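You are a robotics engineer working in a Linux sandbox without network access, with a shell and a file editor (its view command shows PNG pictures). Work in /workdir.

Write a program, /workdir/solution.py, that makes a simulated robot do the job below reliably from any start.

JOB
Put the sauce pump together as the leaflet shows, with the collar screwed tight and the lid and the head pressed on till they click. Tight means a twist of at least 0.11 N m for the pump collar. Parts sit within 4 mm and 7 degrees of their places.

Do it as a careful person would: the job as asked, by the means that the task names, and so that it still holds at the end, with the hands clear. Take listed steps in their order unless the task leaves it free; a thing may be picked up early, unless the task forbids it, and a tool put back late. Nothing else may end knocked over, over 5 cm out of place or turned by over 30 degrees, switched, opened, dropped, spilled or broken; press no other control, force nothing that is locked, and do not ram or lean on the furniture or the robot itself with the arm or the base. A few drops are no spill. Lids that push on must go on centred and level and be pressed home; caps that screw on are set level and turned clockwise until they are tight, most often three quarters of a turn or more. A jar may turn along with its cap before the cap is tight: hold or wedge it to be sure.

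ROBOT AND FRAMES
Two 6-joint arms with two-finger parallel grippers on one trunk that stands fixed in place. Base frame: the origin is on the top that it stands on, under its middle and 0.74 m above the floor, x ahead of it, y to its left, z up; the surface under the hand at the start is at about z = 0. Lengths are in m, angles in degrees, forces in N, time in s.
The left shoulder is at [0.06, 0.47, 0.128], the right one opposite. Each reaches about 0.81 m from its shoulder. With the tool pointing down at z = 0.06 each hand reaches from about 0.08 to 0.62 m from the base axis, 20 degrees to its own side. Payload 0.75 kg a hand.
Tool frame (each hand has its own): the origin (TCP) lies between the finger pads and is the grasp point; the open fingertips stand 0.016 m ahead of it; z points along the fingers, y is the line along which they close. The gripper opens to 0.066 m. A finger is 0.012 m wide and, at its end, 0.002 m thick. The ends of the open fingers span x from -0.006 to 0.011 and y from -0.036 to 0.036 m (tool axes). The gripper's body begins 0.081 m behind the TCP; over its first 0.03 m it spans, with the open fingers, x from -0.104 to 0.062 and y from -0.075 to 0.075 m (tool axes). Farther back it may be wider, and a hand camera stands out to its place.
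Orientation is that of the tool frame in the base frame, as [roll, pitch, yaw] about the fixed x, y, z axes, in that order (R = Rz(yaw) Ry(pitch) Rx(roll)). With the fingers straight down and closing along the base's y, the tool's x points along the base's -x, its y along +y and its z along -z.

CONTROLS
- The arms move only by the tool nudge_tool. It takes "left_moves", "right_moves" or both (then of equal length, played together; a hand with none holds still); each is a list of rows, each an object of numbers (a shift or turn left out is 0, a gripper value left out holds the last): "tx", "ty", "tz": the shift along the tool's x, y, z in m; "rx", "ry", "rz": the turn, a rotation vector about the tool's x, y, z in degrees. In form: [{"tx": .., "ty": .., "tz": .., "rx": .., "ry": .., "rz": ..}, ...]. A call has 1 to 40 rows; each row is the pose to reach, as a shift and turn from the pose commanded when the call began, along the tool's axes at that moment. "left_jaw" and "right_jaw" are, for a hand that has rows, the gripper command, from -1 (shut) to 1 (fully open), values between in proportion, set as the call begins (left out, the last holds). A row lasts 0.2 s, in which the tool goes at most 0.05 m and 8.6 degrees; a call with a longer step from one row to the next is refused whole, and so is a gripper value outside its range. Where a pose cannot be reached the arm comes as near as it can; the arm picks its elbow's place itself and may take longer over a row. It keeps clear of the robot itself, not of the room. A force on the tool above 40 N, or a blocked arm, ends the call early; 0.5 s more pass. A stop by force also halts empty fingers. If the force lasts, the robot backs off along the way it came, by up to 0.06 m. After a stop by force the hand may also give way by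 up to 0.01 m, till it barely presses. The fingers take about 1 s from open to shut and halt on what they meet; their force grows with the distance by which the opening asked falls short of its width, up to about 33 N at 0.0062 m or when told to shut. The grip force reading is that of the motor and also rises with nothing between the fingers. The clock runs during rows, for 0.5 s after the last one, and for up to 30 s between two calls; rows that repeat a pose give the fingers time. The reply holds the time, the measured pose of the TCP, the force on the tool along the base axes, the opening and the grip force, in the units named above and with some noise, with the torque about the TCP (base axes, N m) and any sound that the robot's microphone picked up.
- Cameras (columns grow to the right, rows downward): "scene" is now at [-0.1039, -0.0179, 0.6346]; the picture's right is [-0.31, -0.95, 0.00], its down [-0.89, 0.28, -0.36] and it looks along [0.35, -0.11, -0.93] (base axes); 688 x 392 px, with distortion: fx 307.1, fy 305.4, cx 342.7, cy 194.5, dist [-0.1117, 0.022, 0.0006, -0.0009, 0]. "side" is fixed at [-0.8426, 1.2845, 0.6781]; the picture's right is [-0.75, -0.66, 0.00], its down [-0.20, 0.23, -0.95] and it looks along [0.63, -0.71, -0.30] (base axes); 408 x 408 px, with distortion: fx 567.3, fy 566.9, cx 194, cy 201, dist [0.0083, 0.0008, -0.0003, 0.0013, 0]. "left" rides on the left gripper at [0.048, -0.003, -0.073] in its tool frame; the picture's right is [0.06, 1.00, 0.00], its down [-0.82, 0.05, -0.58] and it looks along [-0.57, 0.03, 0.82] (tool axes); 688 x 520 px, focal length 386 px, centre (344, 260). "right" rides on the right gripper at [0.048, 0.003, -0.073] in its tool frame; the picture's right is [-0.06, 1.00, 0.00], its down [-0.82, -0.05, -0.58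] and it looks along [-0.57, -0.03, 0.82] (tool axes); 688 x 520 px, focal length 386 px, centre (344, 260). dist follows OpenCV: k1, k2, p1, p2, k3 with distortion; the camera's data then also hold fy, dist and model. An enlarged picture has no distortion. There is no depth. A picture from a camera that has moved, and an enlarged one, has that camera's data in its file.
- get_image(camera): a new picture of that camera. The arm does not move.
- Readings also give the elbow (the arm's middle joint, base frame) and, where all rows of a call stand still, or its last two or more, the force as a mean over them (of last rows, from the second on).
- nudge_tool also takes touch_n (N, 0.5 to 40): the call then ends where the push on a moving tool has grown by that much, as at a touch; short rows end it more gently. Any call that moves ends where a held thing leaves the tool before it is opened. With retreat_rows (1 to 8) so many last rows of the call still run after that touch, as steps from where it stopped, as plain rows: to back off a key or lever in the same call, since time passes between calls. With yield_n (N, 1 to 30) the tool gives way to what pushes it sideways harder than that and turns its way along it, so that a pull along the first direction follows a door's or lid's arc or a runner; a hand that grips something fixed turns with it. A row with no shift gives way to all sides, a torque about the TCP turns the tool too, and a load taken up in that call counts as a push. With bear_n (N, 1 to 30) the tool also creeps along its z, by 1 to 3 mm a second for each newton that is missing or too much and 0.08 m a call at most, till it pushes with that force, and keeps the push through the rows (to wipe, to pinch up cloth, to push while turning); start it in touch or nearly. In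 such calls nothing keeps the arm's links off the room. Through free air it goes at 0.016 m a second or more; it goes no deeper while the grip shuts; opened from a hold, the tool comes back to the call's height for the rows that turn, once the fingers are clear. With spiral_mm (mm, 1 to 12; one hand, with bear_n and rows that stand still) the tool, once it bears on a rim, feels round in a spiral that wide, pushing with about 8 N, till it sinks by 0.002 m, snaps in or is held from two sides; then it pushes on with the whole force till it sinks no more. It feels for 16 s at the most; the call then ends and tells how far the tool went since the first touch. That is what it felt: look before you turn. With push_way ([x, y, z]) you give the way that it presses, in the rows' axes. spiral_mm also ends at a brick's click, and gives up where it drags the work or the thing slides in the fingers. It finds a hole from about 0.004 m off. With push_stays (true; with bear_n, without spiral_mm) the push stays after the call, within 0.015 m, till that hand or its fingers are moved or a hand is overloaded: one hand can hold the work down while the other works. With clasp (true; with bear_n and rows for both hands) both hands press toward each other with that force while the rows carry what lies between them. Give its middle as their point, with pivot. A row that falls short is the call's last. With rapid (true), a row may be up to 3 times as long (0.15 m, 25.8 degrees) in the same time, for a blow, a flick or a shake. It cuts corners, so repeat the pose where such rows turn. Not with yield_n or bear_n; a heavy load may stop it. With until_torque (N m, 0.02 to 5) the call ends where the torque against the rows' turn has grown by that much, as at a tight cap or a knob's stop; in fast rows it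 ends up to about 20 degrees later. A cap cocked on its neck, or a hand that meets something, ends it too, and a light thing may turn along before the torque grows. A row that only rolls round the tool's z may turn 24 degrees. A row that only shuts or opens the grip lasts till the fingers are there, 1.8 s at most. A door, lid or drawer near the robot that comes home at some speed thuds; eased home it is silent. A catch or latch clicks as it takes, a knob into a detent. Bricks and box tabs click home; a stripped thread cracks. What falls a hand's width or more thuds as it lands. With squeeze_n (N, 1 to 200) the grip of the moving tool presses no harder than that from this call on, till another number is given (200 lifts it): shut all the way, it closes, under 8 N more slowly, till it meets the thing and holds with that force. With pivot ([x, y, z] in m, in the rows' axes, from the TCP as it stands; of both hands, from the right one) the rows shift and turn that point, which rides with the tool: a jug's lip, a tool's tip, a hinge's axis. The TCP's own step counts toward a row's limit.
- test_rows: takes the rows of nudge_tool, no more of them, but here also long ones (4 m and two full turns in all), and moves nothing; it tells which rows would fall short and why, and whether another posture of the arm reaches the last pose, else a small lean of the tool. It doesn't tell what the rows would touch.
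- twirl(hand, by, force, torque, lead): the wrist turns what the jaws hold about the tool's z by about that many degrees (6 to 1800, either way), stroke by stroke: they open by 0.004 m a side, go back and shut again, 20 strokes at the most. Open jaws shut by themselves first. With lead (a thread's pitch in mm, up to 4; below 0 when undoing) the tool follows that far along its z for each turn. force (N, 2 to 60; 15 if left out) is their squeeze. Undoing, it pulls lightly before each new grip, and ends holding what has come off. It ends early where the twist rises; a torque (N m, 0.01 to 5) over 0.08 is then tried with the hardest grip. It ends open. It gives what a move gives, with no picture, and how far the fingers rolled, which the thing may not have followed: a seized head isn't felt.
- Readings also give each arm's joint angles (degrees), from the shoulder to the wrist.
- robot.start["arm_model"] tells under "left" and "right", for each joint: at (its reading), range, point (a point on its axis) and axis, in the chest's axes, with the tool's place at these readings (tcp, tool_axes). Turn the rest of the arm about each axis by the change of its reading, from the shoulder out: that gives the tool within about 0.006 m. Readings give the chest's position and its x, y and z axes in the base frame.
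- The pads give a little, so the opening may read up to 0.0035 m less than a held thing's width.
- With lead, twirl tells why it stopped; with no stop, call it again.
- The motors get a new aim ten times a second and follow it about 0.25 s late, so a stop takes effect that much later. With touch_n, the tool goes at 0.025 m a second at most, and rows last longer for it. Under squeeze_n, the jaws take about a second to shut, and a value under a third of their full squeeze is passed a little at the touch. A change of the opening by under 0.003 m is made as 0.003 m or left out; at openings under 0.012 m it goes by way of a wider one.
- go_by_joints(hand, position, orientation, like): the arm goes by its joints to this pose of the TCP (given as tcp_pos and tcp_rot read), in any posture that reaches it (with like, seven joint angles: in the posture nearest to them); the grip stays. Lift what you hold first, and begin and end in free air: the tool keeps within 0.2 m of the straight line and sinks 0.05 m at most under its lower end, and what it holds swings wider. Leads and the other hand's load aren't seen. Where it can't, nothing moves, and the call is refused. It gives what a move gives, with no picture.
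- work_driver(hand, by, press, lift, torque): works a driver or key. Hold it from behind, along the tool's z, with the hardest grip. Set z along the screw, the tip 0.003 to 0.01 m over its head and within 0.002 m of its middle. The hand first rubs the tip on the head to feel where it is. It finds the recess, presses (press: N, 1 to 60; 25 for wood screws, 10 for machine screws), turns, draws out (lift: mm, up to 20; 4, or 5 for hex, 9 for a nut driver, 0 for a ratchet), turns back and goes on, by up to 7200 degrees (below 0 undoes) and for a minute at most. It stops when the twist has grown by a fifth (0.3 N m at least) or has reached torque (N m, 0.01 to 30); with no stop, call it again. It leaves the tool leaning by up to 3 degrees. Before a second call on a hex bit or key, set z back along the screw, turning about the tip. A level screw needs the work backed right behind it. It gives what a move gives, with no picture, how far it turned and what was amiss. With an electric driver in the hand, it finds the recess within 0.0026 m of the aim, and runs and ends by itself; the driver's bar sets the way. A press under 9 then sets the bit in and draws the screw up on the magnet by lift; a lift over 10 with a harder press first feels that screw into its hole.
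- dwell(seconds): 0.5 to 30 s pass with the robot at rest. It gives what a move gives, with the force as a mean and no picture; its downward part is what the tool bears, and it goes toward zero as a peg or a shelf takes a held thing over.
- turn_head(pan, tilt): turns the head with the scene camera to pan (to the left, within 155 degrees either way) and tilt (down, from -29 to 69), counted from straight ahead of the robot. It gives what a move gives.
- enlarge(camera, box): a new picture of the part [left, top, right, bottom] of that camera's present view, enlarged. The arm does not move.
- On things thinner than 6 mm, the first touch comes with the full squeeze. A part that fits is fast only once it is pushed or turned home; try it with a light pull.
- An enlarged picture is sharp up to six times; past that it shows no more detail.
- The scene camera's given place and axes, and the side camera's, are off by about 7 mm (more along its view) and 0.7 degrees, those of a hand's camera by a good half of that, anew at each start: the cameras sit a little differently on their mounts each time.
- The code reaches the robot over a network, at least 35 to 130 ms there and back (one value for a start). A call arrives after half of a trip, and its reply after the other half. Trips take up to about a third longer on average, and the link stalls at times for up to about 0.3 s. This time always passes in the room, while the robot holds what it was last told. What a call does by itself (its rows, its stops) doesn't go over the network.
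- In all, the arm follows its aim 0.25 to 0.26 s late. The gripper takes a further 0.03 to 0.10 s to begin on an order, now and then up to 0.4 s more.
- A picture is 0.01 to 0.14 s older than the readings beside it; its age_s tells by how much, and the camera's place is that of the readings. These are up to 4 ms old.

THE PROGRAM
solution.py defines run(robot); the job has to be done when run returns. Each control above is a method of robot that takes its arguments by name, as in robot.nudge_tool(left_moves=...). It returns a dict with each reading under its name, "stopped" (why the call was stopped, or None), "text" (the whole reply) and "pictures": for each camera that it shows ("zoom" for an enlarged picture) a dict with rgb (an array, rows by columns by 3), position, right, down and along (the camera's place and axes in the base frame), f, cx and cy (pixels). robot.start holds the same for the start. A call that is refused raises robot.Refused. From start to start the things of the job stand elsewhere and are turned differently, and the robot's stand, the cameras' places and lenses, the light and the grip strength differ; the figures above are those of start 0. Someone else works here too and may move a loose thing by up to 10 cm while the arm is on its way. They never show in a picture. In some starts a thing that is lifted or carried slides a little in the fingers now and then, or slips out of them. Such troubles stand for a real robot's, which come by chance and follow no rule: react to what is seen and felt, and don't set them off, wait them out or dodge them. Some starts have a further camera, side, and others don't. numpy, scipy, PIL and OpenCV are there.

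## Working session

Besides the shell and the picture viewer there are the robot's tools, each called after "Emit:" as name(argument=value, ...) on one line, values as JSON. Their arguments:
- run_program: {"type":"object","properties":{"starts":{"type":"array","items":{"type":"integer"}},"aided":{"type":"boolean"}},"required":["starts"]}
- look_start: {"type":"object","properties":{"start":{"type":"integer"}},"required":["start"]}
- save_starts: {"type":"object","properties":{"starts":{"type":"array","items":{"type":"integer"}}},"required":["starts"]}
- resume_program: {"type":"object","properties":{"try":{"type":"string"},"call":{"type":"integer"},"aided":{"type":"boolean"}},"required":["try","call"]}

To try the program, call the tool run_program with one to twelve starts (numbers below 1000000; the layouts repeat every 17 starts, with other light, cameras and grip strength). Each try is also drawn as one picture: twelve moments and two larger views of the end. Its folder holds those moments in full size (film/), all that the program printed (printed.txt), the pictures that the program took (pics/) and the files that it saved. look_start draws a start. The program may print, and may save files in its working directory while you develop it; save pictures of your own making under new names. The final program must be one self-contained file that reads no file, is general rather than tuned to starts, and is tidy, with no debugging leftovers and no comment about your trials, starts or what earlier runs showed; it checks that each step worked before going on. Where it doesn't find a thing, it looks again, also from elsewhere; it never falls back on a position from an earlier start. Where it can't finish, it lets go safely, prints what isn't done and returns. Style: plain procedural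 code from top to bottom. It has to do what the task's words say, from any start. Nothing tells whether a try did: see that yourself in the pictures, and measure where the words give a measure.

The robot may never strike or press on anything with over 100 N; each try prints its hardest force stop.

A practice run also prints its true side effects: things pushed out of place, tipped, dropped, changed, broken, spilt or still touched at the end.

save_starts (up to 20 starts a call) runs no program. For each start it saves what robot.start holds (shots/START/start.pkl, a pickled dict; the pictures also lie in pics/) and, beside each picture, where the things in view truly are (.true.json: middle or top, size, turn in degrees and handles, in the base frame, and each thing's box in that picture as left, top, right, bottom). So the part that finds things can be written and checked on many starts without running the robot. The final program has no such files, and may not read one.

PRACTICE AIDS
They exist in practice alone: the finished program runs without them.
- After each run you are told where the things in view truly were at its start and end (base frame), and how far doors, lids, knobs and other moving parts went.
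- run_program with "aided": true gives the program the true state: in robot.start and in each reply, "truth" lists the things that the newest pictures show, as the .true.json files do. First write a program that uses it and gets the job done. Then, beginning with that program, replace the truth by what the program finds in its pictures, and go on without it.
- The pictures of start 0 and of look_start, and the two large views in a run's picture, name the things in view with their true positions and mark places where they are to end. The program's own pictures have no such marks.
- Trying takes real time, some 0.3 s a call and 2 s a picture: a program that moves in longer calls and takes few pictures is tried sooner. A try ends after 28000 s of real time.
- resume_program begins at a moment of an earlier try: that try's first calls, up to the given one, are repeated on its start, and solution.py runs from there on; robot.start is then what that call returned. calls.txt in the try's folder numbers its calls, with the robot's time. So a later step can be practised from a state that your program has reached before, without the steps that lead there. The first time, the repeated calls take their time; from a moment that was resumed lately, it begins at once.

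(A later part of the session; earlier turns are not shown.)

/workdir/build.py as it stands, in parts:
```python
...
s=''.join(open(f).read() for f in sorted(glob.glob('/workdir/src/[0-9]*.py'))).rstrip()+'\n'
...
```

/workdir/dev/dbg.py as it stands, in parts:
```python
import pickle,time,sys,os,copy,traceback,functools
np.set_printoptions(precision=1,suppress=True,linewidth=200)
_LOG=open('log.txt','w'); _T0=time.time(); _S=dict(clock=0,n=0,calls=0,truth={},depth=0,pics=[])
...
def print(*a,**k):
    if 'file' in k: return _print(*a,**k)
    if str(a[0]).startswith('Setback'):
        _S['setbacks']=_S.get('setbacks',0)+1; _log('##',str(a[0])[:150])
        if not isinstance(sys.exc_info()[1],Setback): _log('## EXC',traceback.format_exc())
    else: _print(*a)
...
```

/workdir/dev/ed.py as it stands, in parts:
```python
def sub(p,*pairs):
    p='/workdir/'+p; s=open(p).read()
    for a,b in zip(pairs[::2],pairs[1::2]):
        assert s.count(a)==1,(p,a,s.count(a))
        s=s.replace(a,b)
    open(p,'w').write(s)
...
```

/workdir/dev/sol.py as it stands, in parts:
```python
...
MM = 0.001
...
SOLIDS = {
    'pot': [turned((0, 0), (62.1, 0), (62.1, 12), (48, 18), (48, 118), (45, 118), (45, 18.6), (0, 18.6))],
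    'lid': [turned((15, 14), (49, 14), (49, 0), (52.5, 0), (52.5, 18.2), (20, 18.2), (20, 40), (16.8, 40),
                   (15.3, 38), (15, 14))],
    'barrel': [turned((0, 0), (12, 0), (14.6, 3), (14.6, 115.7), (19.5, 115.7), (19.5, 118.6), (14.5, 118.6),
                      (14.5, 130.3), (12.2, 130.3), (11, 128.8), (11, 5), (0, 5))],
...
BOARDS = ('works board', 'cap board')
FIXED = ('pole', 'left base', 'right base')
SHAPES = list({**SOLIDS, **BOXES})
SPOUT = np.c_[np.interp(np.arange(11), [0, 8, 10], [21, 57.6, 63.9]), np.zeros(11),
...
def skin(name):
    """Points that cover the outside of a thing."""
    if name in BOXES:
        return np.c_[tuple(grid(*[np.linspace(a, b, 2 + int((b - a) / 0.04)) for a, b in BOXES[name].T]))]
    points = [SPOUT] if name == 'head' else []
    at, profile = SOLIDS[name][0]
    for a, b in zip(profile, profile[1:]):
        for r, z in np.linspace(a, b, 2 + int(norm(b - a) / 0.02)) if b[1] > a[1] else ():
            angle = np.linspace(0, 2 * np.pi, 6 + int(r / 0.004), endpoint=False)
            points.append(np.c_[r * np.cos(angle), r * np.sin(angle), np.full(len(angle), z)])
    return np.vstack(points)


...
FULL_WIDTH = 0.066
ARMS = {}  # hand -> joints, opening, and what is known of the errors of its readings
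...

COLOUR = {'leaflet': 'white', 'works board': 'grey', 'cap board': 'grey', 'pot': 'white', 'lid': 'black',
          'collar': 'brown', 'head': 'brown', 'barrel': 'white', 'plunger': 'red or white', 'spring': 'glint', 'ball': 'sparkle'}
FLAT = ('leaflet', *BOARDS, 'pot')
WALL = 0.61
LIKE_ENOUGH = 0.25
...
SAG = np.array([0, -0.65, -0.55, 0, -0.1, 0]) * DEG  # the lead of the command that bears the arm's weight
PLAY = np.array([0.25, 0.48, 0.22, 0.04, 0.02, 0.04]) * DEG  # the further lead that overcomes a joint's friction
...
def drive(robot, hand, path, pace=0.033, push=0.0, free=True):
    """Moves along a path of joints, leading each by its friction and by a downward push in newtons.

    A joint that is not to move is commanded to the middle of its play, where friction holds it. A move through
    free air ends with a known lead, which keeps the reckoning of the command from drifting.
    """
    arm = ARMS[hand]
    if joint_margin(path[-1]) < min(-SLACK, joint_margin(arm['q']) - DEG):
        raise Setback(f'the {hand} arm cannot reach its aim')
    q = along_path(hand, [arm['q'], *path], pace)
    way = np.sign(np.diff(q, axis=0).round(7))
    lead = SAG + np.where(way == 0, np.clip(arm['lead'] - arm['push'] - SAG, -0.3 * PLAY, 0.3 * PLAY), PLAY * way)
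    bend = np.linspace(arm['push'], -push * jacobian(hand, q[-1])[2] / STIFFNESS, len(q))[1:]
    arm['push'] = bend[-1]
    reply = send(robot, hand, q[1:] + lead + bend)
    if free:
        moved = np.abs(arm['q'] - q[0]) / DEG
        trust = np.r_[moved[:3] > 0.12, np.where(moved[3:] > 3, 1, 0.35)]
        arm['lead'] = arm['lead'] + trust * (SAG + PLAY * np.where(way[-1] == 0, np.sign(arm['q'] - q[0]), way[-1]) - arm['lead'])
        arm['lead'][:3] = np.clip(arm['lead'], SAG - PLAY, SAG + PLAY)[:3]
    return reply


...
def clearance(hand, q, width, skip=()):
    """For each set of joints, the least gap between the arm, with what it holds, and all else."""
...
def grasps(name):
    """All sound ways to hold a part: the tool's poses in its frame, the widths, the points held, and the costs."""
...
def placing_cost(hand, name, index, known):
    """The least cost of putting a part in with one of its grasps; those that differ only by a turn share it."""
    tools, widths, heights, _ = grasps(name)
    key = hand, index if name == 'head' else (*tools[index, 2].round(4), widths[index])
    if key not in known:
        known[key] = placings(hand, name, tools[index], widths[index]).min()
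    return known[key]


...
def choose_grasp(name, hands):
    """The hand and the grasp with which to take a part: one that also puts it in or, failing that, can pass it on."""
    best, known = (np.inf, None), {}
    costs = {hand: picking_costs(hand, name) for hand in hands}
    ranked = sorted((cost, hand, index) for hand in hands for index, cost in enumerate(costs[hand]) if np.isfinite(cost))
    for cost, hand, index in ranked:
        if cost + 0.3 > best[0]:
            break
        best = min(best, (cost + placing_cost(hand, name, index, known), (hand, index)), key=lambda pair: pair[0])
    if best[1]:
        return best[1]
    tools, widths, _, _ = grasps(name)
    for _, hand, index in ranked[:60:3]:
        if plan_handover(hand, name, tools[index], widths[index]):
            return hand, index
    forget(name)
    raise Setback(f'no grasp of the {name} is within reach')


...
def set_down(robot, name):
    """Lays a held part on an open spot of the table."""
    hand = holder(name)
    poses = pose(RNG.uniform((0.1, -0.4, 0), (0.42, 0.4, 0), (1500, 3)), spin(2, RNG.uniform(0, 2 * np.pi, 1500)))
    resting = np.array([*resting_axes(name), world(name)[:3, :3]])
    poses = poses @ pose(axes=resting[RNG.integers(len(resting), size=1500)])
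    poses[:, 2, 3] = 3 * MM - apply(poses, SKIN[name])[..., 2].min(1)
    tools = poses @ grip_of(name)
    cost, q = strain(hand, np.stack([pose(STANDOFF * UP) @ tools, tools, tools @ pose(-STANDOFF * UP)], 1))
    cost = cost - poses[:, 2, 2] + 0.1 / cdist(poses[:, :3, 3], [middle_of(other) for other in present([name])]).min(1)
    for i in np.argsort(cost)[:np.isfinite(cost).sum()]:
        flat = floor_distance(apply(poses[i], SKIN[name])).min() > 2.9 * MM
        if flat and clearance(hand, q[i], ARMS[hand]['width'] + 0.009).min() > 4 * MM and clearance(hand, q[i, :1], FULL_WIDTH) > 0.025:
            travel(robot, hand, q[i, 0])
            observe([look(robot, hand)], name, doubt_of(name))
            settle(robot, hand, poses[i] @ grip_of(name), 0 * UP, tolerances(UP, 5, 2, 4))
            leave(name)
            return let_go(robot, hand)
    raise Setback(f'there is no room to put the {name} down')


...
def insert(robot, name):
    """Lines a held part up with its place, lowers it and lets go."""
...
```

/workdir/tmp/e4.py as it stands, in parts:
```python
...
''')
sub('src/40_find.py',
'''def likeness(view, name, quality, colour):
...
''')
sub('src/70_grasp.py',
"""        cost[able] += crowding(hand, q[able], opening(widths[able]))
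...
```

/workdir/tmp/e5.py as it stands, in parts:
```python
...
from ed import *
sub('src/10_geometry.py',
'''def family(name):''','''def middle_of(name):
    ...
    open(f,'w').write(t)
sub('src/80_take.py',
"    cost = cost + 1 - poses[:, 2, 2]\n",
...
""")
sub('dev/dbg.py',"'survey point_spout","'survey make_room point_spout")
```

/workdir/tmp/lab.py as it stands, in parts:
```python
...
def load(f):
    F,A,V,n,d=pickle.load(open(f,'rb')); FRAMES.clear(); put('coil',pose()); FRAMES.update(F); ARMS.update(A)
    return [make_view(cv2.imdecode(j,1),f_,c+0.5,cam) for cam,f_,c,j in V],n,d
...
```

View /workdir/runs/028_start327/film.png

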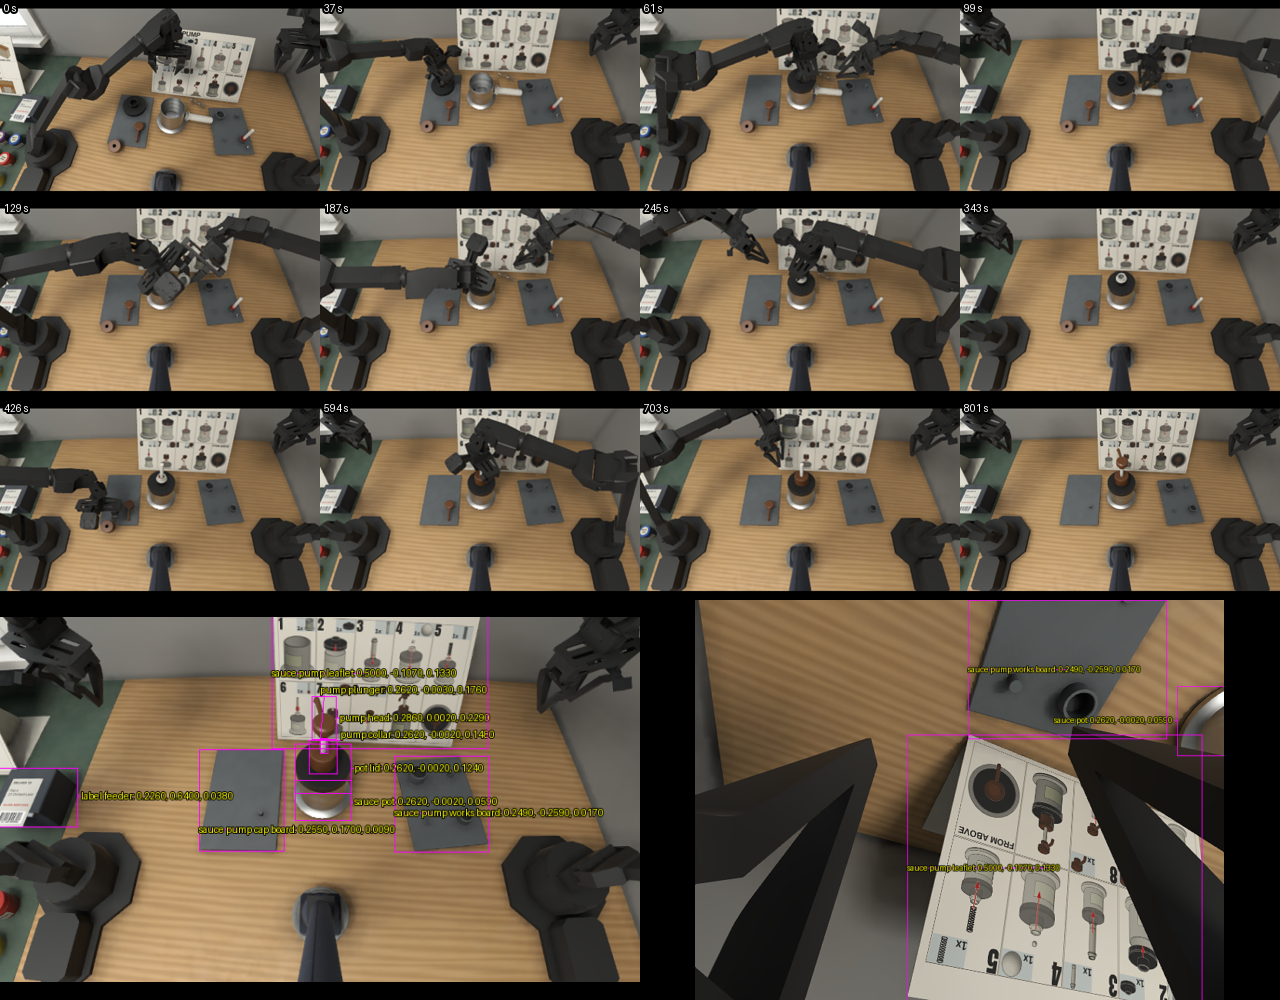

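```bash
cd /workdir; cat > dev/tidy.py <<'E'
import ast,re,sys
src=open('/workdir/dev/sol.py').read(); tree=ast.parse(src)
loads={}
for n in ast.walk(tree):
    if isinstance(n,ast.Name) and isinstance(n.ctx,ast.Load): loads[n.id]=loads.get(n.id,0)+1
for n in tree.body:
    names=[n.name] if isinstance(n,(ast.FunctionDef,ast.ClassDef)) else [t.id for t in getattr(n,'targets',[]) if isinstance(t,ast.Name)] if isinstance(n,ast.Assign) else [a.asname or a.name for a in n.names] if isinstance(n,(ast.Import,ast.ImportFrom)) else []
    for x in names:
        if x not in loads: print('unused top',x)
for f in ast.walk(tree):
    if isinstance(f,ast.FunctionDef):
        st={n.id for n in ast.walk(f) if isinstance(n,ast.Name) and isinstance(n.ctx,ast.Store)}|{a.arg for a in f.args.args}
        ld={n.id for n in ast.walk(f) if isinstance(n,ast.Name) and isinstance(n.ctx,ast.Load)}
        if st-ld-{'_'}: print('unused in',f.name,st-ld-{'_'})
for i,l in enumerate(src.split('\n')):
    if len(l)>128: print(i+1,len(l),l[:100])
print(len(src.split('\n')),'lines'); print([w for w in ('open(','truth','pickle','imwrite','start 0') if w in src])
print([ (i+1) for i,m in enumerate(src.split('\n')) if m!=m.rstrip()], src.count('\n\n\n\n'))
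E
python3 dev/tidy.py; grep -n "#" dev/sol.py | grep -v "# ----" | cut -c1-170
```

```text
unused top FIXED
unused top run
unused in skin {'at'}
unused in placing_cost {'heights'}
601 129           'collar': 'brown', 'head': 'brown', 'barrel': 'white', 'plunger': 'red or white', 'spring'
900 130         arm['lead'] = arm['lead'] + trust * (SAG + PLAY * np.where(way[-1] == 0, np.sign(arm['q'] - 
1607 136         if flat and clearance(hand, q[i], ARMS[hand]['width'] + 0.009).min() > 4 * MM and clearance(
1946 lines
[]
[] 0
26:FRAMES = {'coil': (None, np.eye(4))}  # name -> (name of the parent or None, pose in the parent)
117:BOXES = {  # lowest and highest corner
254:ARMS = {}  # hand -> joints, opening, and what is known of the errors of its readings
606:MISSED = {}  # part -> the place where it was believed to be and was not
790:SAG = np.array([0, -0.65, -0.55, 0, -0.1, 0]) * DEG  # the lead of the command that bears the arm's weight
791:PLAY = np.array([0.25, 0.48, 0.22, 0.04, 0.02, 0.04]) * DEG  # the further lead that overcomes a joint's friction
792:STIFFNESS = np.array([60.0, 265, 227, 15, 37, 10])  # N m per radian
793:SCATTER = 0.13 * DEG  # of a joint that is moved
794:BEARING = 12  # N: an upward force that the joints' friction does not account for
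795:SLACK = 6 * DEG  # by which a joint may pass the range that is planned with
797:# The errors of an arm's readings: lasting ones of the joints, the shoulder's place, and ones that change with posture.
800:CLICKED = set()  # the parts that were held while a click was heard
965:AMPLE = 0.05  # wider gaps all count alike
1058:LENSES = {}  # camera -> its frame, focal length, centre and size
1060:SIGHT = unit(np.array([-0.3, 0, 0.954]))  # in the tool's axes: where a hand's camera sees past the fingers
1061:# How far a thing may have gone unnoticed, as (mm, degrees): the pot, a loose part, a held part along the tool's axes.
1065:SEEN = 0.3  # the share of its edges that a thing shows at the least when it is where it was fitted
1304:# In the leaflet's order: what a part goes onto, the heights on that and on the part that meet first, and how far
1305:# the part then goes down (mm).
1311:# The cylinders by which a part may be held: radius, lowest and highest point, and heights to aim at (mm).
1316:PAD_MIDDLE = 4 * MM  # along the tool's x
1319:TRIED = []  # the poses of the tool at which a grasp was begun
1628:GAP = 5 * MM  # at which a part is lined up above its place
1629:PAST_FLANGE = 54 * MM  # the opening through which the barrel's flange slips
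1630:TIGHT_HEIGHT = 26.3 * MM  # of the screwed collar above the lid
1631:WRIST_FRICTION = 0.16  # N m
1632:TWIST = 0.22  # N m, twice what is asked for
```

```bash
cd /workdir; grep -n "FIXED" src/*.py; python3 - <<'E'
import sys; sys.path.insert(0,'dev')
from ed import sub
sub('src/10_geometry.py', "FIXED = ('pole', 'left base', 'right base')\n", "",
"    at, profile = SOLIDS[name][0]\n    for a, b in zip", "    _, profile = SOLIDS[name][0]\n    for a, b in zip")
sub('dev/dbg.py', "np.set_printoptions(", "FIXED = ('pole', 'left base', 'right base')\nnp.set_printoptions(")
sub('src/70_grasp.py', "    tools, widths, heights, _ = grasps(name)\n    key", "    tools, widths, _, _ = grasps(name)\n    key")
sub('src/40_find.py', """COLOUR = {'leaflet': 'white', 'works board': 'grey', 'cap board': 'grey', 'pot': 'white', 'lid': 'black',
          'collar': 'brown', 'head': 'brown', 'barrel': 'white', 'plunger': 'red or white', 'spring': 'glint', 'ball': 'sparkle'}
""", """COLOUR = {'leaflet': 'white', 'works board': 'grey', 'cap board': 'grey', 'pot': 'white', 'lid': 'black',
          'collar': 'brown', 'head': 'brown', 'barrel': 'white', 'plunger': 'red or white', 'spring': 'glint',
          'ball': 'sparkle'}
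""")
sub('src/50_motion.py', """        arm['lead'] = arm['lead'] + trust * (SAG + PLAY * np.where(way[-1] == 0, np.sign(arm['q'] - q[0]), way[-1]) - arm['lead'])
""", """        last_way = np.where(way[-1] == 0, np.sign(arm['q'] - q[0]), way[-1])
        arm['lead'] = arm['lead'] + trust * (SAG + PLAY * last_way - arm['lead'])
""")
sub('src/80_take.py', """        if flat and clearance(hand, q[i], ARMS[hand]['width'] + 0.009).min() > 4 * MM and clearance(hand, q[i, :1], FULL_WIDTH) > 0.025:
""", """        if (flat and clearance(hand, q[i], ARMS[hand]['width'] + 0.009).min() > 4 * MM
                and clearance(hand, q[i, :1], FULL_WIDTH)[0] > 0.025):
""")
E
python3 build.py final; python3 dev/tidy.py; cmp solution.py dev/sol.py && echo same; python3 -c "
import importlib.util,time
t=time.time();s=importlib.util.spec_from_file_location('s','solution.py');m=importlib.util.module_from_spec(s);s.loader.exec_module(m);print(time.time()-t)"; rm -rf src_v29; cp -r src src_v29; md5sum solution.py
```

```text
src/10_geometry.py:100:FIXED = ('pole', 'left base', 'right base')
unused top run
1948 lines
[]
[] 0
same
0.45712995529174805
38d575b80d38ce8b69a685682f0ce698  solution.py
```

Emit:
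run_program(starts=[204,205,206,207,208,209,210,211,212,213,214,215], aided=false)

```text
start 204: the program ran to its end; ended at 933 s after 596 calls; force stops 0; side effects: none; picture: runs/029_start204/film.png
truly, at the start (base frame, m): sauce pot middle [0.213, -0.044, 0.059], turned -116.0 degrees; pump barrel middle [0.28, -0.217, 0.073], turned -38.0 degrees; pump spring middle [0.083, -0.262, 0.01], turned -89.0 degrees; pump plunger middle [0.19, -0.27, 0.058], turned -90.0 degrees; pot lid middle [0.354, 0.262, 0.025], turned 166.0 degrees; pump collar middle [0.214, 0.135, 0.026], turned -112.0 degrees; pump head middle [0.081, 0.163, 0.016], turned -26.0 degrees; sauce pump works board middle [0.24, -0.23, 0.017], turned -90.0 degrees; label feeder middle [0.226, 0.64, 0.038], turned -90.0 degrees; sauce pump leaflet middle [0.503, -0.043, 0.133], turned -89.0 degrees; sauce pump cap board middle [0.255, 0.17, 0.009], turned -90.0 degrees
truly, at the end (base frame, m): sauce pot middle [0.213, -0.045, 0.059], turned -116.0 degrees; pump barrel middle [0.213, -0.045, 0.094], turned -13.0 degrees; pump spring middle [0.213, -0.045, 0.089], turned 168.0 degrees; pump plunger middle [0.212, -0.045, 0.176], turned 58.0 degrees; pot lid middle [0.213, -0.045, 0.124], turned -15.0 degrees; pump collar middle [0.213, -0.045, 0.148], turned -34.0 degrees; pump head middle [0.19, -0.035, 0.227], turned -114.0 degrees; sauce pump works board middle [0.239, -0.231, 0.017], turned -90.0 degrees; sauce pump cap board middle [0.255, 0.17, 0.009], turned -90.0 degrees; label feeder middle [0.226, 0.64, 0.038], turned -90.0 degrees; sauce pump leaflet middle [0.503, -0.043, 0.133], turned -89.0 degrees
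Setback: the head had to be taken anew
The sauce pump is put together.

start 205: the program ran to its end; ended at 749 s after 513 calls; force stops 0; side effects: none; picture: runs/029_start205/film.png
truly, at the start (base frame, m): sauce pot middle [0.205, -0.033, 0.059], turned 126.0 degrees; pump barrel middle [0.33, -0.182, 0.073], turned 55.0 degrees; valve ball middle [0.238, -0.274, 0.015], turned 43.0 degrees; pump spring middle [0.273, -0.284, 0.046], turned -174.0 degrees; pump plunger middle [0.196, -0.282, 0.058], turned -81.0 degrees; pot lid middle [0.316, 0.193, 0.028], turned 73.0 degrees; pump collar middle [0.133, 0.21, 0.026], turned 162.0 degrees; pump head middle [0.147, 0.126, 0.024], turned -111.0 degrees; label feeder middle [0.226, 0.64, 0.038], turned -90.0 degrees; sauce pump works board middle [0.239, -0.234, 0.017], turned -81.0 degrees; sauce pump cap board middle [0.255, 0.17, 0.009], turned -90.0 degrees
truly, at the end (base frame, m): sauce pot middle [0.205, -0.033, 0.059], turned 126.0 degrees; pump barrel middle [0.205, -0.034, 0.094], turned 81.0 degrees; pump spring middle [0.205, -0.034, 0.089], turned -177.0 degrees; pump plunger middle [0.205, -0.034, 0.176], turned 69.0 degrees; pot lid middle [0.205, -0.033, 0.124], turned 41.0 degrees; pump collar middle [0.205, -0.033, 0.148], turned 65.0 degrees; pump head middle [0.224, -0.019, 0.228], turned 127.0 degrees; sauce pump works board middle [0.239, -0.235, 0.017], turned -81.0 degrees; sauce pump cap board middle [0.255, 0.17, 0.009], turned -90.0 degrees; label feeder middle [0.226, 0.64, 0.038], turned -90.0 degrees
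The sauce pump is put together.

start 206: the program ran to its end; ended at 739 s after 491 calls; force stops 0; side effects: none; picture: runs/029_start206/film.png
truly, at the start (base frame, m): sauce pot middle [0.183, -0.05, 0.059], turned -68.0 degrees; pump barrel middle [0.209, -0.176, 0.073], turned 159.0 degrees; valve ball middle [0.342, -0.293, 0.015], turned 113.0 degrees; pump spring middle [0.213, -0.348, 0.01], turned -178.0 degrees; pump plunger middle [0.19, -0.27, 0.058], turned -90.0 degrees; pot lid middle [0.298, 0.118, 0.028], turned 106.0 degrees; pump collar middle [0.163, 0.265, 0.023], turned 131.0 degrees; pump head middle [0.087, 0.176, 0.013], turned -131.0 degrees; sauce pump leaflet middle [0.502, -0.021, 0.133], turned -91.0 degrees; sauce pump cap board middle [0.255, 0.17, 0.009], turned -90.0 degrees; sauce pump works board middle [0.24, -0.23, 0.017], turned -90.0 degrees
truly, at the end (base frame, m): sauce pot middle [0.183, -0.05, 0.059], turned -68.0 degrees; pump barrel middle [0.183, -0.05, 0.094], turned 174.0 degrees; valve ball middle [0.183, -0.05, 0.041], turned 141.0 degrees; pump spring middle [0.182, -0.049, 0.089], turned -102.0 degrees; pump plunger middle [0.183, -0.05, 0.176], turned 58.0 degrees; pot lid middle [0.183, -0.05, 0.124], turned -135.0 degrees; pump collar middle [0.183, -0.05, 0.148], turned -1.0 degrees; pump head middle [0.159, -0.058, 0.227], turned -71.0 degrees; sauce pump works board middle [0.24, -0.23, 0.017], turned -90.0 degrees; sauce pump cap board middle [0.255, 0.17, 0.009], turned -90.0 degrees; label feeder middle [0.226, 0.64, 0.038], turned -90.0 degrees
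The sauce pump is put together.

start 207: the program ran to its end; ended at 852 s after 560 calls; force stops 0; side effects: none; picture: runs/029_start207/film.png
truly, at the start (base frame, m): sauce pot middle [0.202, -0.04, 0.059], turned -59.0 degrees; pump barrel middle [0.323, -0.07, 0.016], turned 179.0 degrees; valve ball middle [0.258, -0.201, 0.015], turned 40.0 degrees; pump spring middle [0.081, -0.273, 0.01], turned -90.0 degrees; pump plunger middle [0.19, -0.27, 0.058], turned -90.0 degrees; pot lid middle [0.321, 0.186, 0.028], turned -84.0 degrees; pump collar middle [0.22, 0.189, 0.026], turned -95.0 degrees; pump head middle [0.146, 0.326, 0.016], turned 78.0 degrees; sauce pump leaflet middle [0.501, 0.032, 0.133], turned -93.0 degrees; sauce pump cap board middle [0.255, 0.17, 0.009], turned -90.0 degrees; sauce pump works board middle [0.24, -0.23, 0.017], turned -90.0 degrees
truly, at the end (base frame, m): sauce pot middle [0.203, -0.04, 0.059], turned -59.0 degrees; pump barrel middle [0.203, -0.039, 0.094], turned -118.0 degrees; valve ball middle [0.203, -0.04, 0.041], turned 63.0 degrees; pump spring middle [0.203, -0.039, 0.089], turned 77.0 degrees; pump plunger middle [0.202, -0.04, 0.176], turned 55.0 degrees; pot lid middle [0.203, -0.04, 0.124], turned 121.0 degrees; pump collar middle [0.203, -0.04, 0.148], turned -18.0 degrees; pump head middle [0.18, -0.052, 0.227], turned -61.0 degrees; sauce pump works board middle [0.239, -0.231, 0.017], turned -90.0 degrees; sauce pump cap board middle [0.255, 0.17, 0.009], turned -90.0 degrees; label feeder middle [0.226, 0.64, 0.038], turned -90.0 degrees
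Setback: the collar is not where it was
The sauce pump is put together.

start 208: the program ran to its end; ended at 780 s after 498 calls; force stops 0; side effects: none; picture: runs/029_start208/film.png
truly, at the start (base frame, m): sauce pot middle [0.262, -0.002, 0.059], turned 104.0 degrees; pump barrel middle [0.275, -0.115, 0.032], turned 25.0 degrees; valve ball middle [0.172, -0.319, 0.015], turned 6.0 degrees; pump spring middle [0.369, -0.119, 0.01], turned 153.0 degrees; pump plunger middle [0.203, -0.303, 0.058], turned -85.0 degrees; pot lid middle [0.315, 0.17, 0.028], turned -90.0 degrees; pump collar middle [0.117, 0.206, 0.023], turned 130.0 degrees; pump head middle [0.185, 0.128, 0.024], turned -90.0 degrees; label feeder middle [0.226, 0.64, 0.038], turned -90.0 degrees; sauce pump works board middle [0.249, -0.258, 0.017], turned -85.0 degrees; sauce pump leaflet middle [0.501, -0.107, 0.133], turned -92.0 degrees; sauce pump cap board middle [0.255, 0.17, 0.009], turned -90.0 degrees
truly, at the end (base frame, m): sauce pot middle [0.262, -0.003, 0.059], turned 104.0 degrees; pump barrel middle [0.263, -0.002, 0.094], turned 52.0 degrees; pump plunger middle [0.263, -0.003, 0.176], turned 151.0 degrees; pot lid middle [0.262, -0.003, 0.124], turned -123.0 degrees; pump collar middle [0.262, -0.003, 0.148], turned -154.0 degrees; pump head middle [0.288, 0.002, 0.229], turned 102.0 degrees; sauce pump works board middle [0.25, -0.258, 0.017], turned -85.0 degrees; sauce pump cap board middle [0.255, 0.17, 0.009], turned -90.0 degrees; label feeder middle [0.226, 0.64, 0.038], turned -90.0 degrees; sauce pump leaflet middle [0.501, -0.107, 0.133], turned -92.0 degrees
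The sauce pump is put together.

start 209: the program ran to its end; ended at 814 s after 545 calls; force stops 0; side effects: none; picture: runs/029_start209/film.png
truly, at the start (base frame, m): sauce pot middle [0.236, -0.03, 0.059], turned 33.0 degrees; pump barrel middle [0.374, -0.257, 0.073], turned -113.0 degrees; valve ball middle [0.23, -0.23, 0.015], turned -23.0 degrees; pump spring middle [0.2, -0.177, 0.046], turned 49.0 degrees; pump plunger middle [0.24, -0.27, 0.058], turned -90.0 degrees; pot lid middle [0.378, 0.196, 0.028], turned -175.0 degrees; pump collar middle [0.206, 0.21, 0.026], turned -117.0 degrees; pump head middle [0.235, 0.128, 0.024], turned -90.0 degrees; sauce pump cap board middle [0.305, 0.17, 0.009], turned -90.0 degrees; sauce pump works board middle [0.29, -0.23, 0.017], turned -90.0 degrees; sauce pump leaflet middle [0.547, -0.163, 0.133], turned -83.0 degrees
truly, at the end (base frame, m): sauce pot middle [0.236, -0.03, 0.059], turned 33.0 degrees; pump barrel middle [0.236, -0.029, 0.094], turned -70.0 degrees; pump spring middle [0.236, -0.03, 0.089], turned 79.0 degrees; pump plunger middle [0.236, -0.03, 0.176], turned 74.0 degrees; pot lid middle [0.236, -0.03, 0.124], turned 17.0 degrees; pump collar middle [0.236, -0.03, 0.148], turned -120.0 degrees; pump head middle [0.249, -0.05, 0.227], turned 33.0 degrees; sauce pump works board middle [0.29, -0.23, 0.017], turned -90.0 degrees; sauce pump cap board middle [0.304, 0.171, 0.009], turned -90.0 degrees; label feeder middle [0.276, 0.64, 0.038], turned -90.0 degrees; sauce pump leaflet middle [0.547, -0.163, 0.133], turned -83.0 degrees
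The sauce pump is put together.

start 210: the program ran to its end; ended at 757 s after 524 calls; force stops 0; side effects: none; picture: runs/029_start210/film.png
truly, at the start (base frame, m): sauce pot middle [0.219, -0.021, 0.059], turned -135.0 degrees; pump barrel middle [0.352, -0.196, 0.073], turned -164.0 degrees; valve ball middle [0.157, -0.317, 0.015], turned -111.0 degrees; pump spring middle [0.24, -0.316, 0.046], turned -35.0 degrees; pump plunger middle [0.204, -0.297, 0.058], turned -97.0 degrees; pot lid middle [0.293, 0.164, 0.028], turned -34.0 degrees; pump collar middle [0.161, 0.258, 0.024], turned 22.0 degrees; pump head middle [0.125, 0.143, 0.024], turned -108.0 degrees; sauce pump leaflet middle [0.502, -0.03, 0.133], turned -90.0 degrees; sauce pump works board middle [0.259, -0.263, 0.017], turned -97.0 degrees; sauce pump cap board middle [0.255, 0.17, 0.009], turned -90.0 degrees
truly, at the end (base frame, m): sauce pot middle [0.219, -0.021, 0.059], turned -135.0 degrees; pump barrel middle [0.218, -0.022, 0.094], turned -125.0 degrees; pump spring middle [0.218, -0.022, 0.089], turned -35.0 degrees; pump plunger middle [0.218, -0.022, 0.176], turned 66.0 degrees; pot lid middle [0.219, -0.021, 0.124], turned -65.0 degrees; pump collar middle [0.219, -0.021, 0.148], turned 70.0 degrees; pump head middle [0.201, -0.005, 0.228], turned -135.0 degrees; sauce pump works board middle [0.259, -0.263, 0.017], turned -97.0 degrees; sauce pump cap board middle [0.255, 0.17, 0.009], turned -90.0 degrees; label feeder middle [0.226, 0.64, 0.038], turned -90.0 degrees
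The sauce pump is put together.

start 211: the program ran to its end; ended at 965 s after 611 calls; force stops 0; side effects: none; picture: runs/029_start211/film.png
truly, at the start (base frame, m): sauce pot middle [0.157, -0.035, 0.059], turned -39.0 degrees; pump barrel middle [0.246, -0.385, 0.016], turned 2.0 degrees; pump spring middle [-0.014, -0.137, 0.01], turned -107.0 degrees; pump plunger middle [0.09, -0.27, 0.058], turned -90.0 degrees; pot lid middle [0.197, 0.249, 0.028], turned 92.0 degrees; pump collar middle [0.037, 0.249, 0.023], turned -170.0 degrees; pump head middle [0.083, 0.12, 0.024], turned -164.0 degrees; label feeder middle [0.126, 0.64, 0.038], turned -90.0 degrees; sauce pump works board middle [0.14, -0.23, 0.017], turned -90.0 degrees; sauce pump leaflet middle [0.401, -0.036, 0.133], turned -90.0 degrees
truly, at the end (base frame, m): sauce pot middle [0.157, -0.036, 0.059], turned -39.0 degrees; pump barrel middle [0.157, -0.035, 0.094], turned 171.0 degrees; pump spring middle [0.157, -0.036, 0.089], turned 50.0 degrees; pump plunger middle [0.157, -0.036, 0.176], turned 118.0 degrees; pot lid middle [0.157, -0.036, 0.124], turned 75.0 degrees; pump collar middle [0.157, -0.036, 0.148], turned -35.0 degrees; pump head middle [0.142, -0.055, 0.228], turned -39.0 degrees; sauce pump works board middle [0.14, -0.23, 0.017], turned -90.0 degrees; sauce pump cap board middle [0.155, 0.17, 0.009], turned -90.0 degrees; label feeder middle [0.126, 0.64, 0.038], turned -90.0 degrees; sauce pump leaflet middle [0.401, -0.036, 0.133], turned -90.0 degrees
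Setback: the spring is not where it was
Setback: the spring is not where it was
Setback: the spring is not where it was
Setback: the spring is not where it was
Setback: the spring is not where it was
Setback: the spring is not where it was
The sauce pump is put together.

start 212: the program ran to its end; ended at 831 s after 566 calls; force stops 0; side effects: none; picture: runs/029_start212/film.png
truly, at the start (base frame, m): sauce pot middle [0.166, -0.043, 0.059], turned -171.0 degrees; pump barrel middle [0.318, -0.284, 0.073], turned -44.0 degrees; valve ball middle [0.233, -0.163, 0.015], turned 172.0 degrees; pump spring middle [0.295, -0.104, 0.01], turned -174.0 degrees; pump plunger middle [0.173, -0.26, 0.058], turned -94.0 degrees; pot lid middle [0.285, 0.228, 0.028], turned 10.0 degrees; pump collar middle [0.153, 0.258, 0.023], turned -44.0 degrees; pump head middle [0.128, 0.162, 0.024], turned -69.0 degrees; sauce pump leaflet middle [0.503, -0.015, 0.133], turned -89.0 degrees; sauce pump cap board middle [0.251, 0.156, 0.009], turned -95.0 degrees; sauce pump works board middle [0.226, -0.223, 0.017], turned -94.0 degrees
truly, at the end (base frame, m): sauce pot middle [0.166, -0.043, 0.059], turned -172.0 degrees; pump barrel middle [0.167, -0.043, 0.094], turned 5.0 degrees; valve ball middle [0.167, -0.042, 0.041], turned -173.0 degrees; pump spring middle [0.166, -0.042, 0.089], turned 49.0 degrees; pump plunger middle [0.167, -0.043, 0.176], turned 135.0 degrees; pot lid middle [0.166, -0.043, 0.124], turned -110.0 degrees; pump collar middle [0.166, -0.043, 0.148], turned 105.0 degrees; pump head middle [0.164, -0.019, 0.229], turned -172.0 degrees; sauce pump works board middle [0.225, -0.223, 0.017], turned -94.0 degrees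; sauce pump cap board middle [0.251, 0.156, 0.009], turned -95.0 degrees; label feeder middle [0.226, 0.64, 0.038], turned -90.0 degrees
Setback: the right arm was stopped: stopped in row 8 (right hand): the held thing left the tool; the commanded pose is now the measured one
The sauce pump is put together.

start 213: the program ran to its end; ended at 823 s after 530 calls; force stops 0; side effects: none; picture: runs/029_start213/film.png
truly, at the start (base frame, m): sauce pot middle [0.184, -0.05, 0.059], turned 75.0 degrees; pump barrel middle [0.371, -0.384, 0.016], turned 20.0 degrees; valve ball middle [0.09, -0.221, 0.007], turned 25.0 degrees; pump spring middle [0.152, -0.174, 0.046], turned -57.0 degrees; pump plunger middle [0.19, -0.27, 0.058], turned -90.0 degrees; pot lid middle [0.315, 0.17, 0.028], turned -90.0 degrees; pump collar middle [0.137, 0.207, 0.026], turned -62.0 degrees; pump head middle [0.126, 0.116, 0.024], turned -79.0 degrees; label feeder middle [0.226, 0.64, 0.038], turned -90.0 degrees; sauce pump cap board middle [0.255, 0.17, 0.009], turned -90.0 degrees; sauce pump works board middle [0.24, -0.23, 0.017], turned -90.0 degrees
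truly, at the end (base frame, m): sauce pot middle [0.184, -0.05, 0.059], turned 75.0 degrees; pump barrel middle [0.184, -0.049, 0.094], turned 124.0 degrees; pump spring middle [0.184, -0.048, 0.089], turned 82.0 degrees; pump plunger middle [0.184, -0.05, 0.176], turned 150.0 degrees; pot lid middle [0.184, -0.05, 0.124], turned 89.0 degrees; pump collar middle [0.184, -0.05, 0.148], turned -41.0 degrees; pump head middle [0.209, -0.056, 0.227], turned 76.0 degrees; sauce pump works board middle [0.24, -0.23, 0.017], turned -90.0 degrees; sauce pump cap board middle [0.255, 0.17, 0.009], turned -90.0 degrees; label feeder middle [0.226, 0.64, 0.038], turned -90.0 degrees; sauce pump leaflet middle [0.497, -0.049, 0.133], turned -90.0 degrees
The sauce pump is put together.

start 214: the program ran to its end; ended at 795 s after 518 calls; force stops 0; side effects: none; picture: runs/029_start214/film.png
truly, at the start (base frame, m): sauce pot middle [0.227, -0.056, 0.059], turned -15.0 degrees; pump barrel middle [0.313, -0.304, 0.073], turned 114.0 degrees; valve ball middle [0.253, -0.276, 0.015], turned -21.0 degrees; pump spring middle [0.153, -0.232, 0.046], turned 146.0 degrees; pump plunger middle [0.179, -0.286, 0.058], turned -92.0 degrees; pot lid middle [0.311, 0.203, 0.028], turned 12.0 degrees; pump collar middle [0.354, 0.079, 0.024], turned -19.0 degrees; pump head middle [0.265, 0.038, 0.016], turned -59.0 degrees; label feeder middle [0.226, 0.64, 0.038], turned -90.0 degrees; sauce pump works board middle [0.23, -0.248, 0.017], turned -92.0 degrees; sauce pump cap board middle [0.255, 0.17, 0.009], turned -90.0 degrees
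truly, at the end (base frame, m): sauce pot middle [0.226, -0.056, 0.059], turned -15.0 degrees; pump barrel middle [0.227, -0.055, 0.094], turned 156.0 degrees; pump spring middle [0.227, -0.055, 0.089], turned -55.0 degrees; pump plunger middle [0.226, -0.055, 0.176], turned 41.0 degrees; pot lid middle [0.226, -0.056, 0.124], turned -157.0 degrees; pump collar middle [0.226, -0.056, 0.148], turned -90.0 degrees; pump head middle [0.221, -0.079, 0.228], turned -13.0 degrees; sauce pump works board middle [0.23, -0.248, 0.017], turned -92.0 degrees; sauce pump cap board middle [0.255, 0.17, 0.009], turned -90.0 degrees; label feeder middle [0.226, 0.64, 0.038], turned -90.0 degrees; sauce pump leaflet middle [0.495, -0.03, 0.133], turned -90.0 degrees
The sauce pump is put together.

start 215: the program ran to its end; ended at 830 s after 538 calls; force stops 0; side effects: none; picture: runs/029_start215/film.png
truly, at the start (base frame, m): sauce pot middle [0.259, -0.029, 0.059], turned 170.0 degrees; pump barrel middle [0.325, -0.204, 0.073], turned 106.0 degrees; valve ball middle [0.123, -0.2, 0.015], turned 38.0 degrees; pump spring middle [0.182, -0.114, 0.01], turned 26.0 degrees; pump plunger middle [0.194, -0.273, 0.058], turned -79.0 degrees; pot lid middle [0.303, 0.246, 0.028], turned 110.0 degrees; pump collar middle [0.173, 0.246, 0.026], turned 86.0 degrees; pump head middle [0.06, 0.155, 0.016], turned -8.0 degrees; sauce pump leaflet middle [0.503, 0.005, 0.133], turned -89.0 degrees; sauce pump cap board middle [0.255, 0.17, 0.009], turned -90.0 degrees; sauce pump works board middle [0.236, -0.224, 0.017], turned -79.0 degrees
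truly, at the end (base frame, m): sauce pot middle [0.259, -0.03, 0.059], turned 170.0 degrees; pump barrel middle [0.26, -0.03, 0.094], turned 126.0 degrees; valve ball middle [0.26, -0.029, 0.041], turned -65.0 degrees; pump spring middle [0.26, -0.03, 0.089], turned -143.0 degrees; pump plunger middle [0.26, -0.03, 0.176], turned 148.0 degrees; pot lid middle [0.259, -0.03, 0.124], turned -45.0 degrees; pump collar middle [0.259, -0.03, 0.148], turned 110.0 degrees; pump head middle [0.264, -0.006, 0.227], turned 170.0 degrees; sauce pump works board middle [0.234, -0.226, 0.017], turned -79.0 degrees; sauce pump cap board middle [0.255, 0.17, 0.009], turned -90.0 degrees; label feeder middle [0.226, 0.64, 0.038], turned -90.0 degrees
The sauce pump is put together.
```

```bash
cd /workdir; ls runs/029_start211 | head; ls runs/029_start211/pics | wc -l; ls runs/029_start211/pics | head -8; sed -n 1,6p runs/029_start211/calls.txt | cut -c1-200; cat dev/cat.py; cat runs/029_start211/pics/$(ls runs/029_start211/pics | grep json | sed -n 30p) | head -c 700
```

```text
calls.txt
film
film.png
pics
printed.txt
solution.py
634
000_left.json
000_left.png
000_right.json
000_right.png
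000_scene.json
000_scene.png
000_side.json
000_side.png
1 1.2 s turn_head
2 1.3 s get_image
3 1.4 s get_image
4 1.5 s get_image
5 3.7 s nudge_tool
6 5.9 s nudge_tool
import sys,cv2,numpy as np
d=sys.argv[1]; ims=[cv2.imread(f'{d}/o{int(n):03d}.jpg') for n in sys.argv[2:]]
tiles=[im[:,i:i+688] for im in ims for i in range(0,im.shape[1],688)]
while len(tiles)%3: tiles.append(np.zeros_like(tiles[0]))
out=np.vstack([np.hstack(tiles[i:i+3]) for i in range(0,len(tiles),3)])
cv2.imwrite('/workdir/tmp/cat.jpg',cv2.resize(out,None,fx=0.85,fy=0.85,interpolation=cv2.INTER_AREA))
{"position": [0.1799, 0.2935, 0.1685], "right": [0.9021, 0.4315, -0.0033], "down": [0.361, -0.7502, 0.5539], "along": [0.2365, -0.5009, -0.8326], "f": 385.9, "cx": 344.0, "cy": 260.0, "age_s": 0.138}
```

View /workdir/runs/029_start211/film.png

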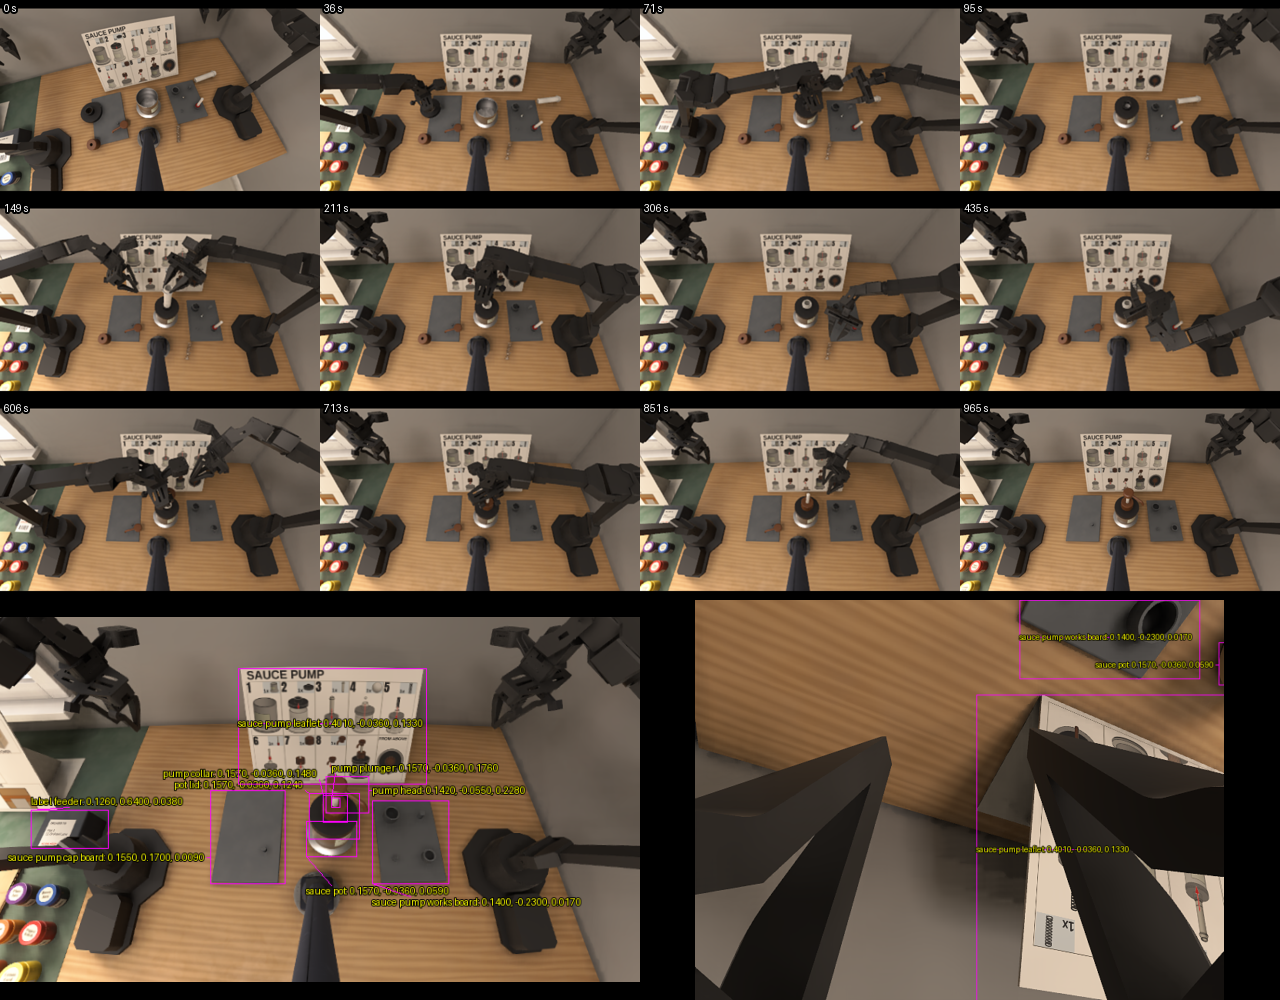

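```bash
cd /workdir; cat > dev/bore.py <<'E'
import sys,glob,json,cv2,numpy as np
rows=[]
for d in sorted(glob.glob(f'runs/{sys.argv[1]}_start*')):
    t=[]
    for j in sorted(glob.glob(d+'/pics/*zoom*.json')):
        c=json.load(open(j))
        if c['f']>1500 and c['position'][2]<0.4 and c['position'][2]>0.26 and c['f']>1700:
            p=np.array(c['position']); im=cv2.imread(j[:-4]+'png')
            R=np.array([c['right'],c['down'],c['along']]); ray=R.T@np.array([(im.shape[1]/2-c['cx'])/c['f'],(im.shape[0]/2-c['cy'])/c['f'],1]); ray/=np.linalg.norm(ray)
            if ray[2]<-0.99:
                h,w=im.shape[:2]; im=cv2.resize(im[h//2-200:h//2+200,w//2-200:w//2+200],(160,160),interpolation=cv2.INTER_AREA); im=(255*(im/255.)**0.6).astype(np.uint8)
                cv2.putText(im,d[-3:]+' '+j.split('/')[-1][:3],(2,12),0,0.45,(0,255,255)); t.append(im)
    rows+=t
    print(d,len(t))
while len(rows)%8: rows.append(np.zeros((160,160,3),np.uint8))
cv2.imwrite('tmp/bore.jpg',np.vstack([np.hstack(rows[i:i+8]) for i in range(0,len(rows),8)]))
E
python3 dev/bore.py 029; awk '$2>240 && $2<440' runs/029_start211/calls.txt | awk '{printf "%s:%s:%s ", $1,$2,substr($4,1,3)}'
```

```text
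runs/029_start204 0
runs/029_start205 0
runs/029_start206 1
runs/029_start207 0
runs/029_start208 0
runs/029_start209 1
runs/029_start210 0
runs/029_start211 0
runs/029_start212 2
runs/029_start213 0
runs/029_start214 0
runs/029_start215 0
189:240.1:enl 190:240.2:enl 191:240.2:enl 192:240.3:enl 193:240.4:enl 194:240.4:enl 195:249.1:nud 196:249.2:enl 197:252.9:dwe 198:257.7:nud 199:257.7:enl 200:257.8:enl 201:257.9:enl 202:257.9:enl 203:258.0:enl 204:258.1:enl 205:258.2:enl 206:258.2:enl 207:258.3:enl 208:267.6:nud 209:267.6:enl 210:271.2:dwe 211:275.7:nud 212:275.7:enl 213:275.8:enl 214:275.9:enl 215:276.0:enl 216:276.0:enl 217:276.1:enl 218:276.2:enl 219:276.2:enl 220:276.3:enl 221:285.4:nud 222:285.4:enl 223:288.9:dwe 224:289.9:nud 225:291.9:nud 226:296.1:nud 227:296.1:enl 228:296.2:enl 229:296.3:enl 230:296.4:enl 231:296.4:enl 232:296.5:enl 233:296.6:enl 234:296.6:enl 235:296.7:enl 236:305.9:nud 237:305.9:enl 238:311.7:nud 239:313.6:nud 240:315.6:nud 241:315.7:enl 242:320.7:dwe 243:329.3:nud 244:329.3:enl 245:329.4:enl 246:329.5:enl 247:329.6:enl 248:329.6:enl 249:329.7:enl 250:329.8:enl 251:329.8:enl 252:329.9:enl 253:339.0:nud 254:339.0:enl 255:342.6:dwe 256:343.8:nud 257:345.8:nud 258:349.9:nud 259:350.0:enl 260:350.1:enl 261:350.2:enl 262:350.2:enl 263:350.3:enl 264:350.4:enl 265:350.4:enl 266:350.5:enl 267:350.6:enl 268:370.2:nud 269:370.3:enl 270:384.4:nud 271:385.9:nud 272:386.0:enl 273:389.9:dwe 274:394.1:nud 275:394.2:enl 276:394.3:enl 277:394.4:enl 278:394.4:enl 279:394.5:enl 280:394.6:enl 281:394.6:enl 282:394.7:enl 283:394.8:enl 284:401.1:nud 285:401.1:enl 286:407.3:nud 287:407.3:enl 288:411.3:nud 289:412.7:nud 290:414.1:nud 291:416.1:nud 292:417.4:nud 293:417.5:enl 294:420.2:nud 295:421.6:nud 296:423.0:nud 297:425.1:nud 298:425.2:enl 299:434.8:nud 300:436.0:nud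 
```

View /workdir/tmp/bore.jpg

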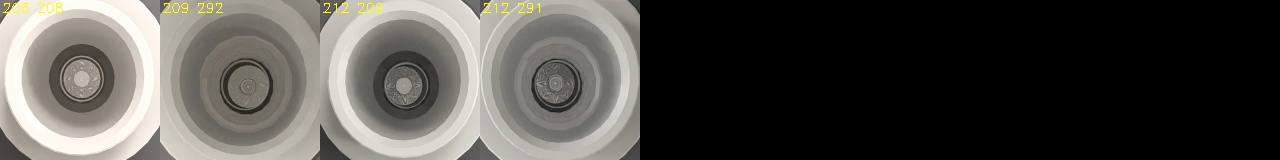

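```bash
cd /workdir; sed -i "s/if c\['f'\]>1500 and c\['position'\]\[2\]<0.4 and c\['position'\]\[2\]>0.26 and c\['f'\]>1700:/if c['f']>1100 and 0.26<c['position'][2]<0.36:/; s/h\/\/2-200:h\/\/2+200,w\/\/2-200:w\/\/2+200/h\/\/2-110:h\/\/2+110,w\/\/2-110:w\/\/2+110/" dev/bore.py; python3 dev/bore.py 029 | tr '\n' ' '
python3 - <<'E'
import cv2,numpy as np,glob
d='/workdir/runs/029_start211/pics/'
t=[]
for n in (196,209,222,237,241,254,269,272,285):
    f=glob.glob(d+'%03d_*.png'%n)[0]; im=cv2.imread(f); im=cv2.resize(im,(516,390),interpolation=cv2.INTER_AREA); im=(255*(im/255.)**0.7).astype(np.uint8); cv2.putText(im,str(n),(4,14),0,0.5,(0,255,255)); t.append(im)
cv2.imwrite('/workdir/tmp/cat.jpg',np.vstack([np.hstack(t[i:i+3]) for i in (0,3,6)]))
E
```

```text
runs/029_start204 2 runs/029_start205 2 runs/029_start206 2 runs/029_start207 2 runs/029_start208 2 runs/029_start209 2 runs/029_start210 2 runs/029_start211 2 runs/029_start212 2 runs/029_start213 2 runs/029_start214 2 runs/029_start215 2 Traceback (most recent call last):
  File "<stdin>", line 5, in <module>
IndexError: list index out of range
```

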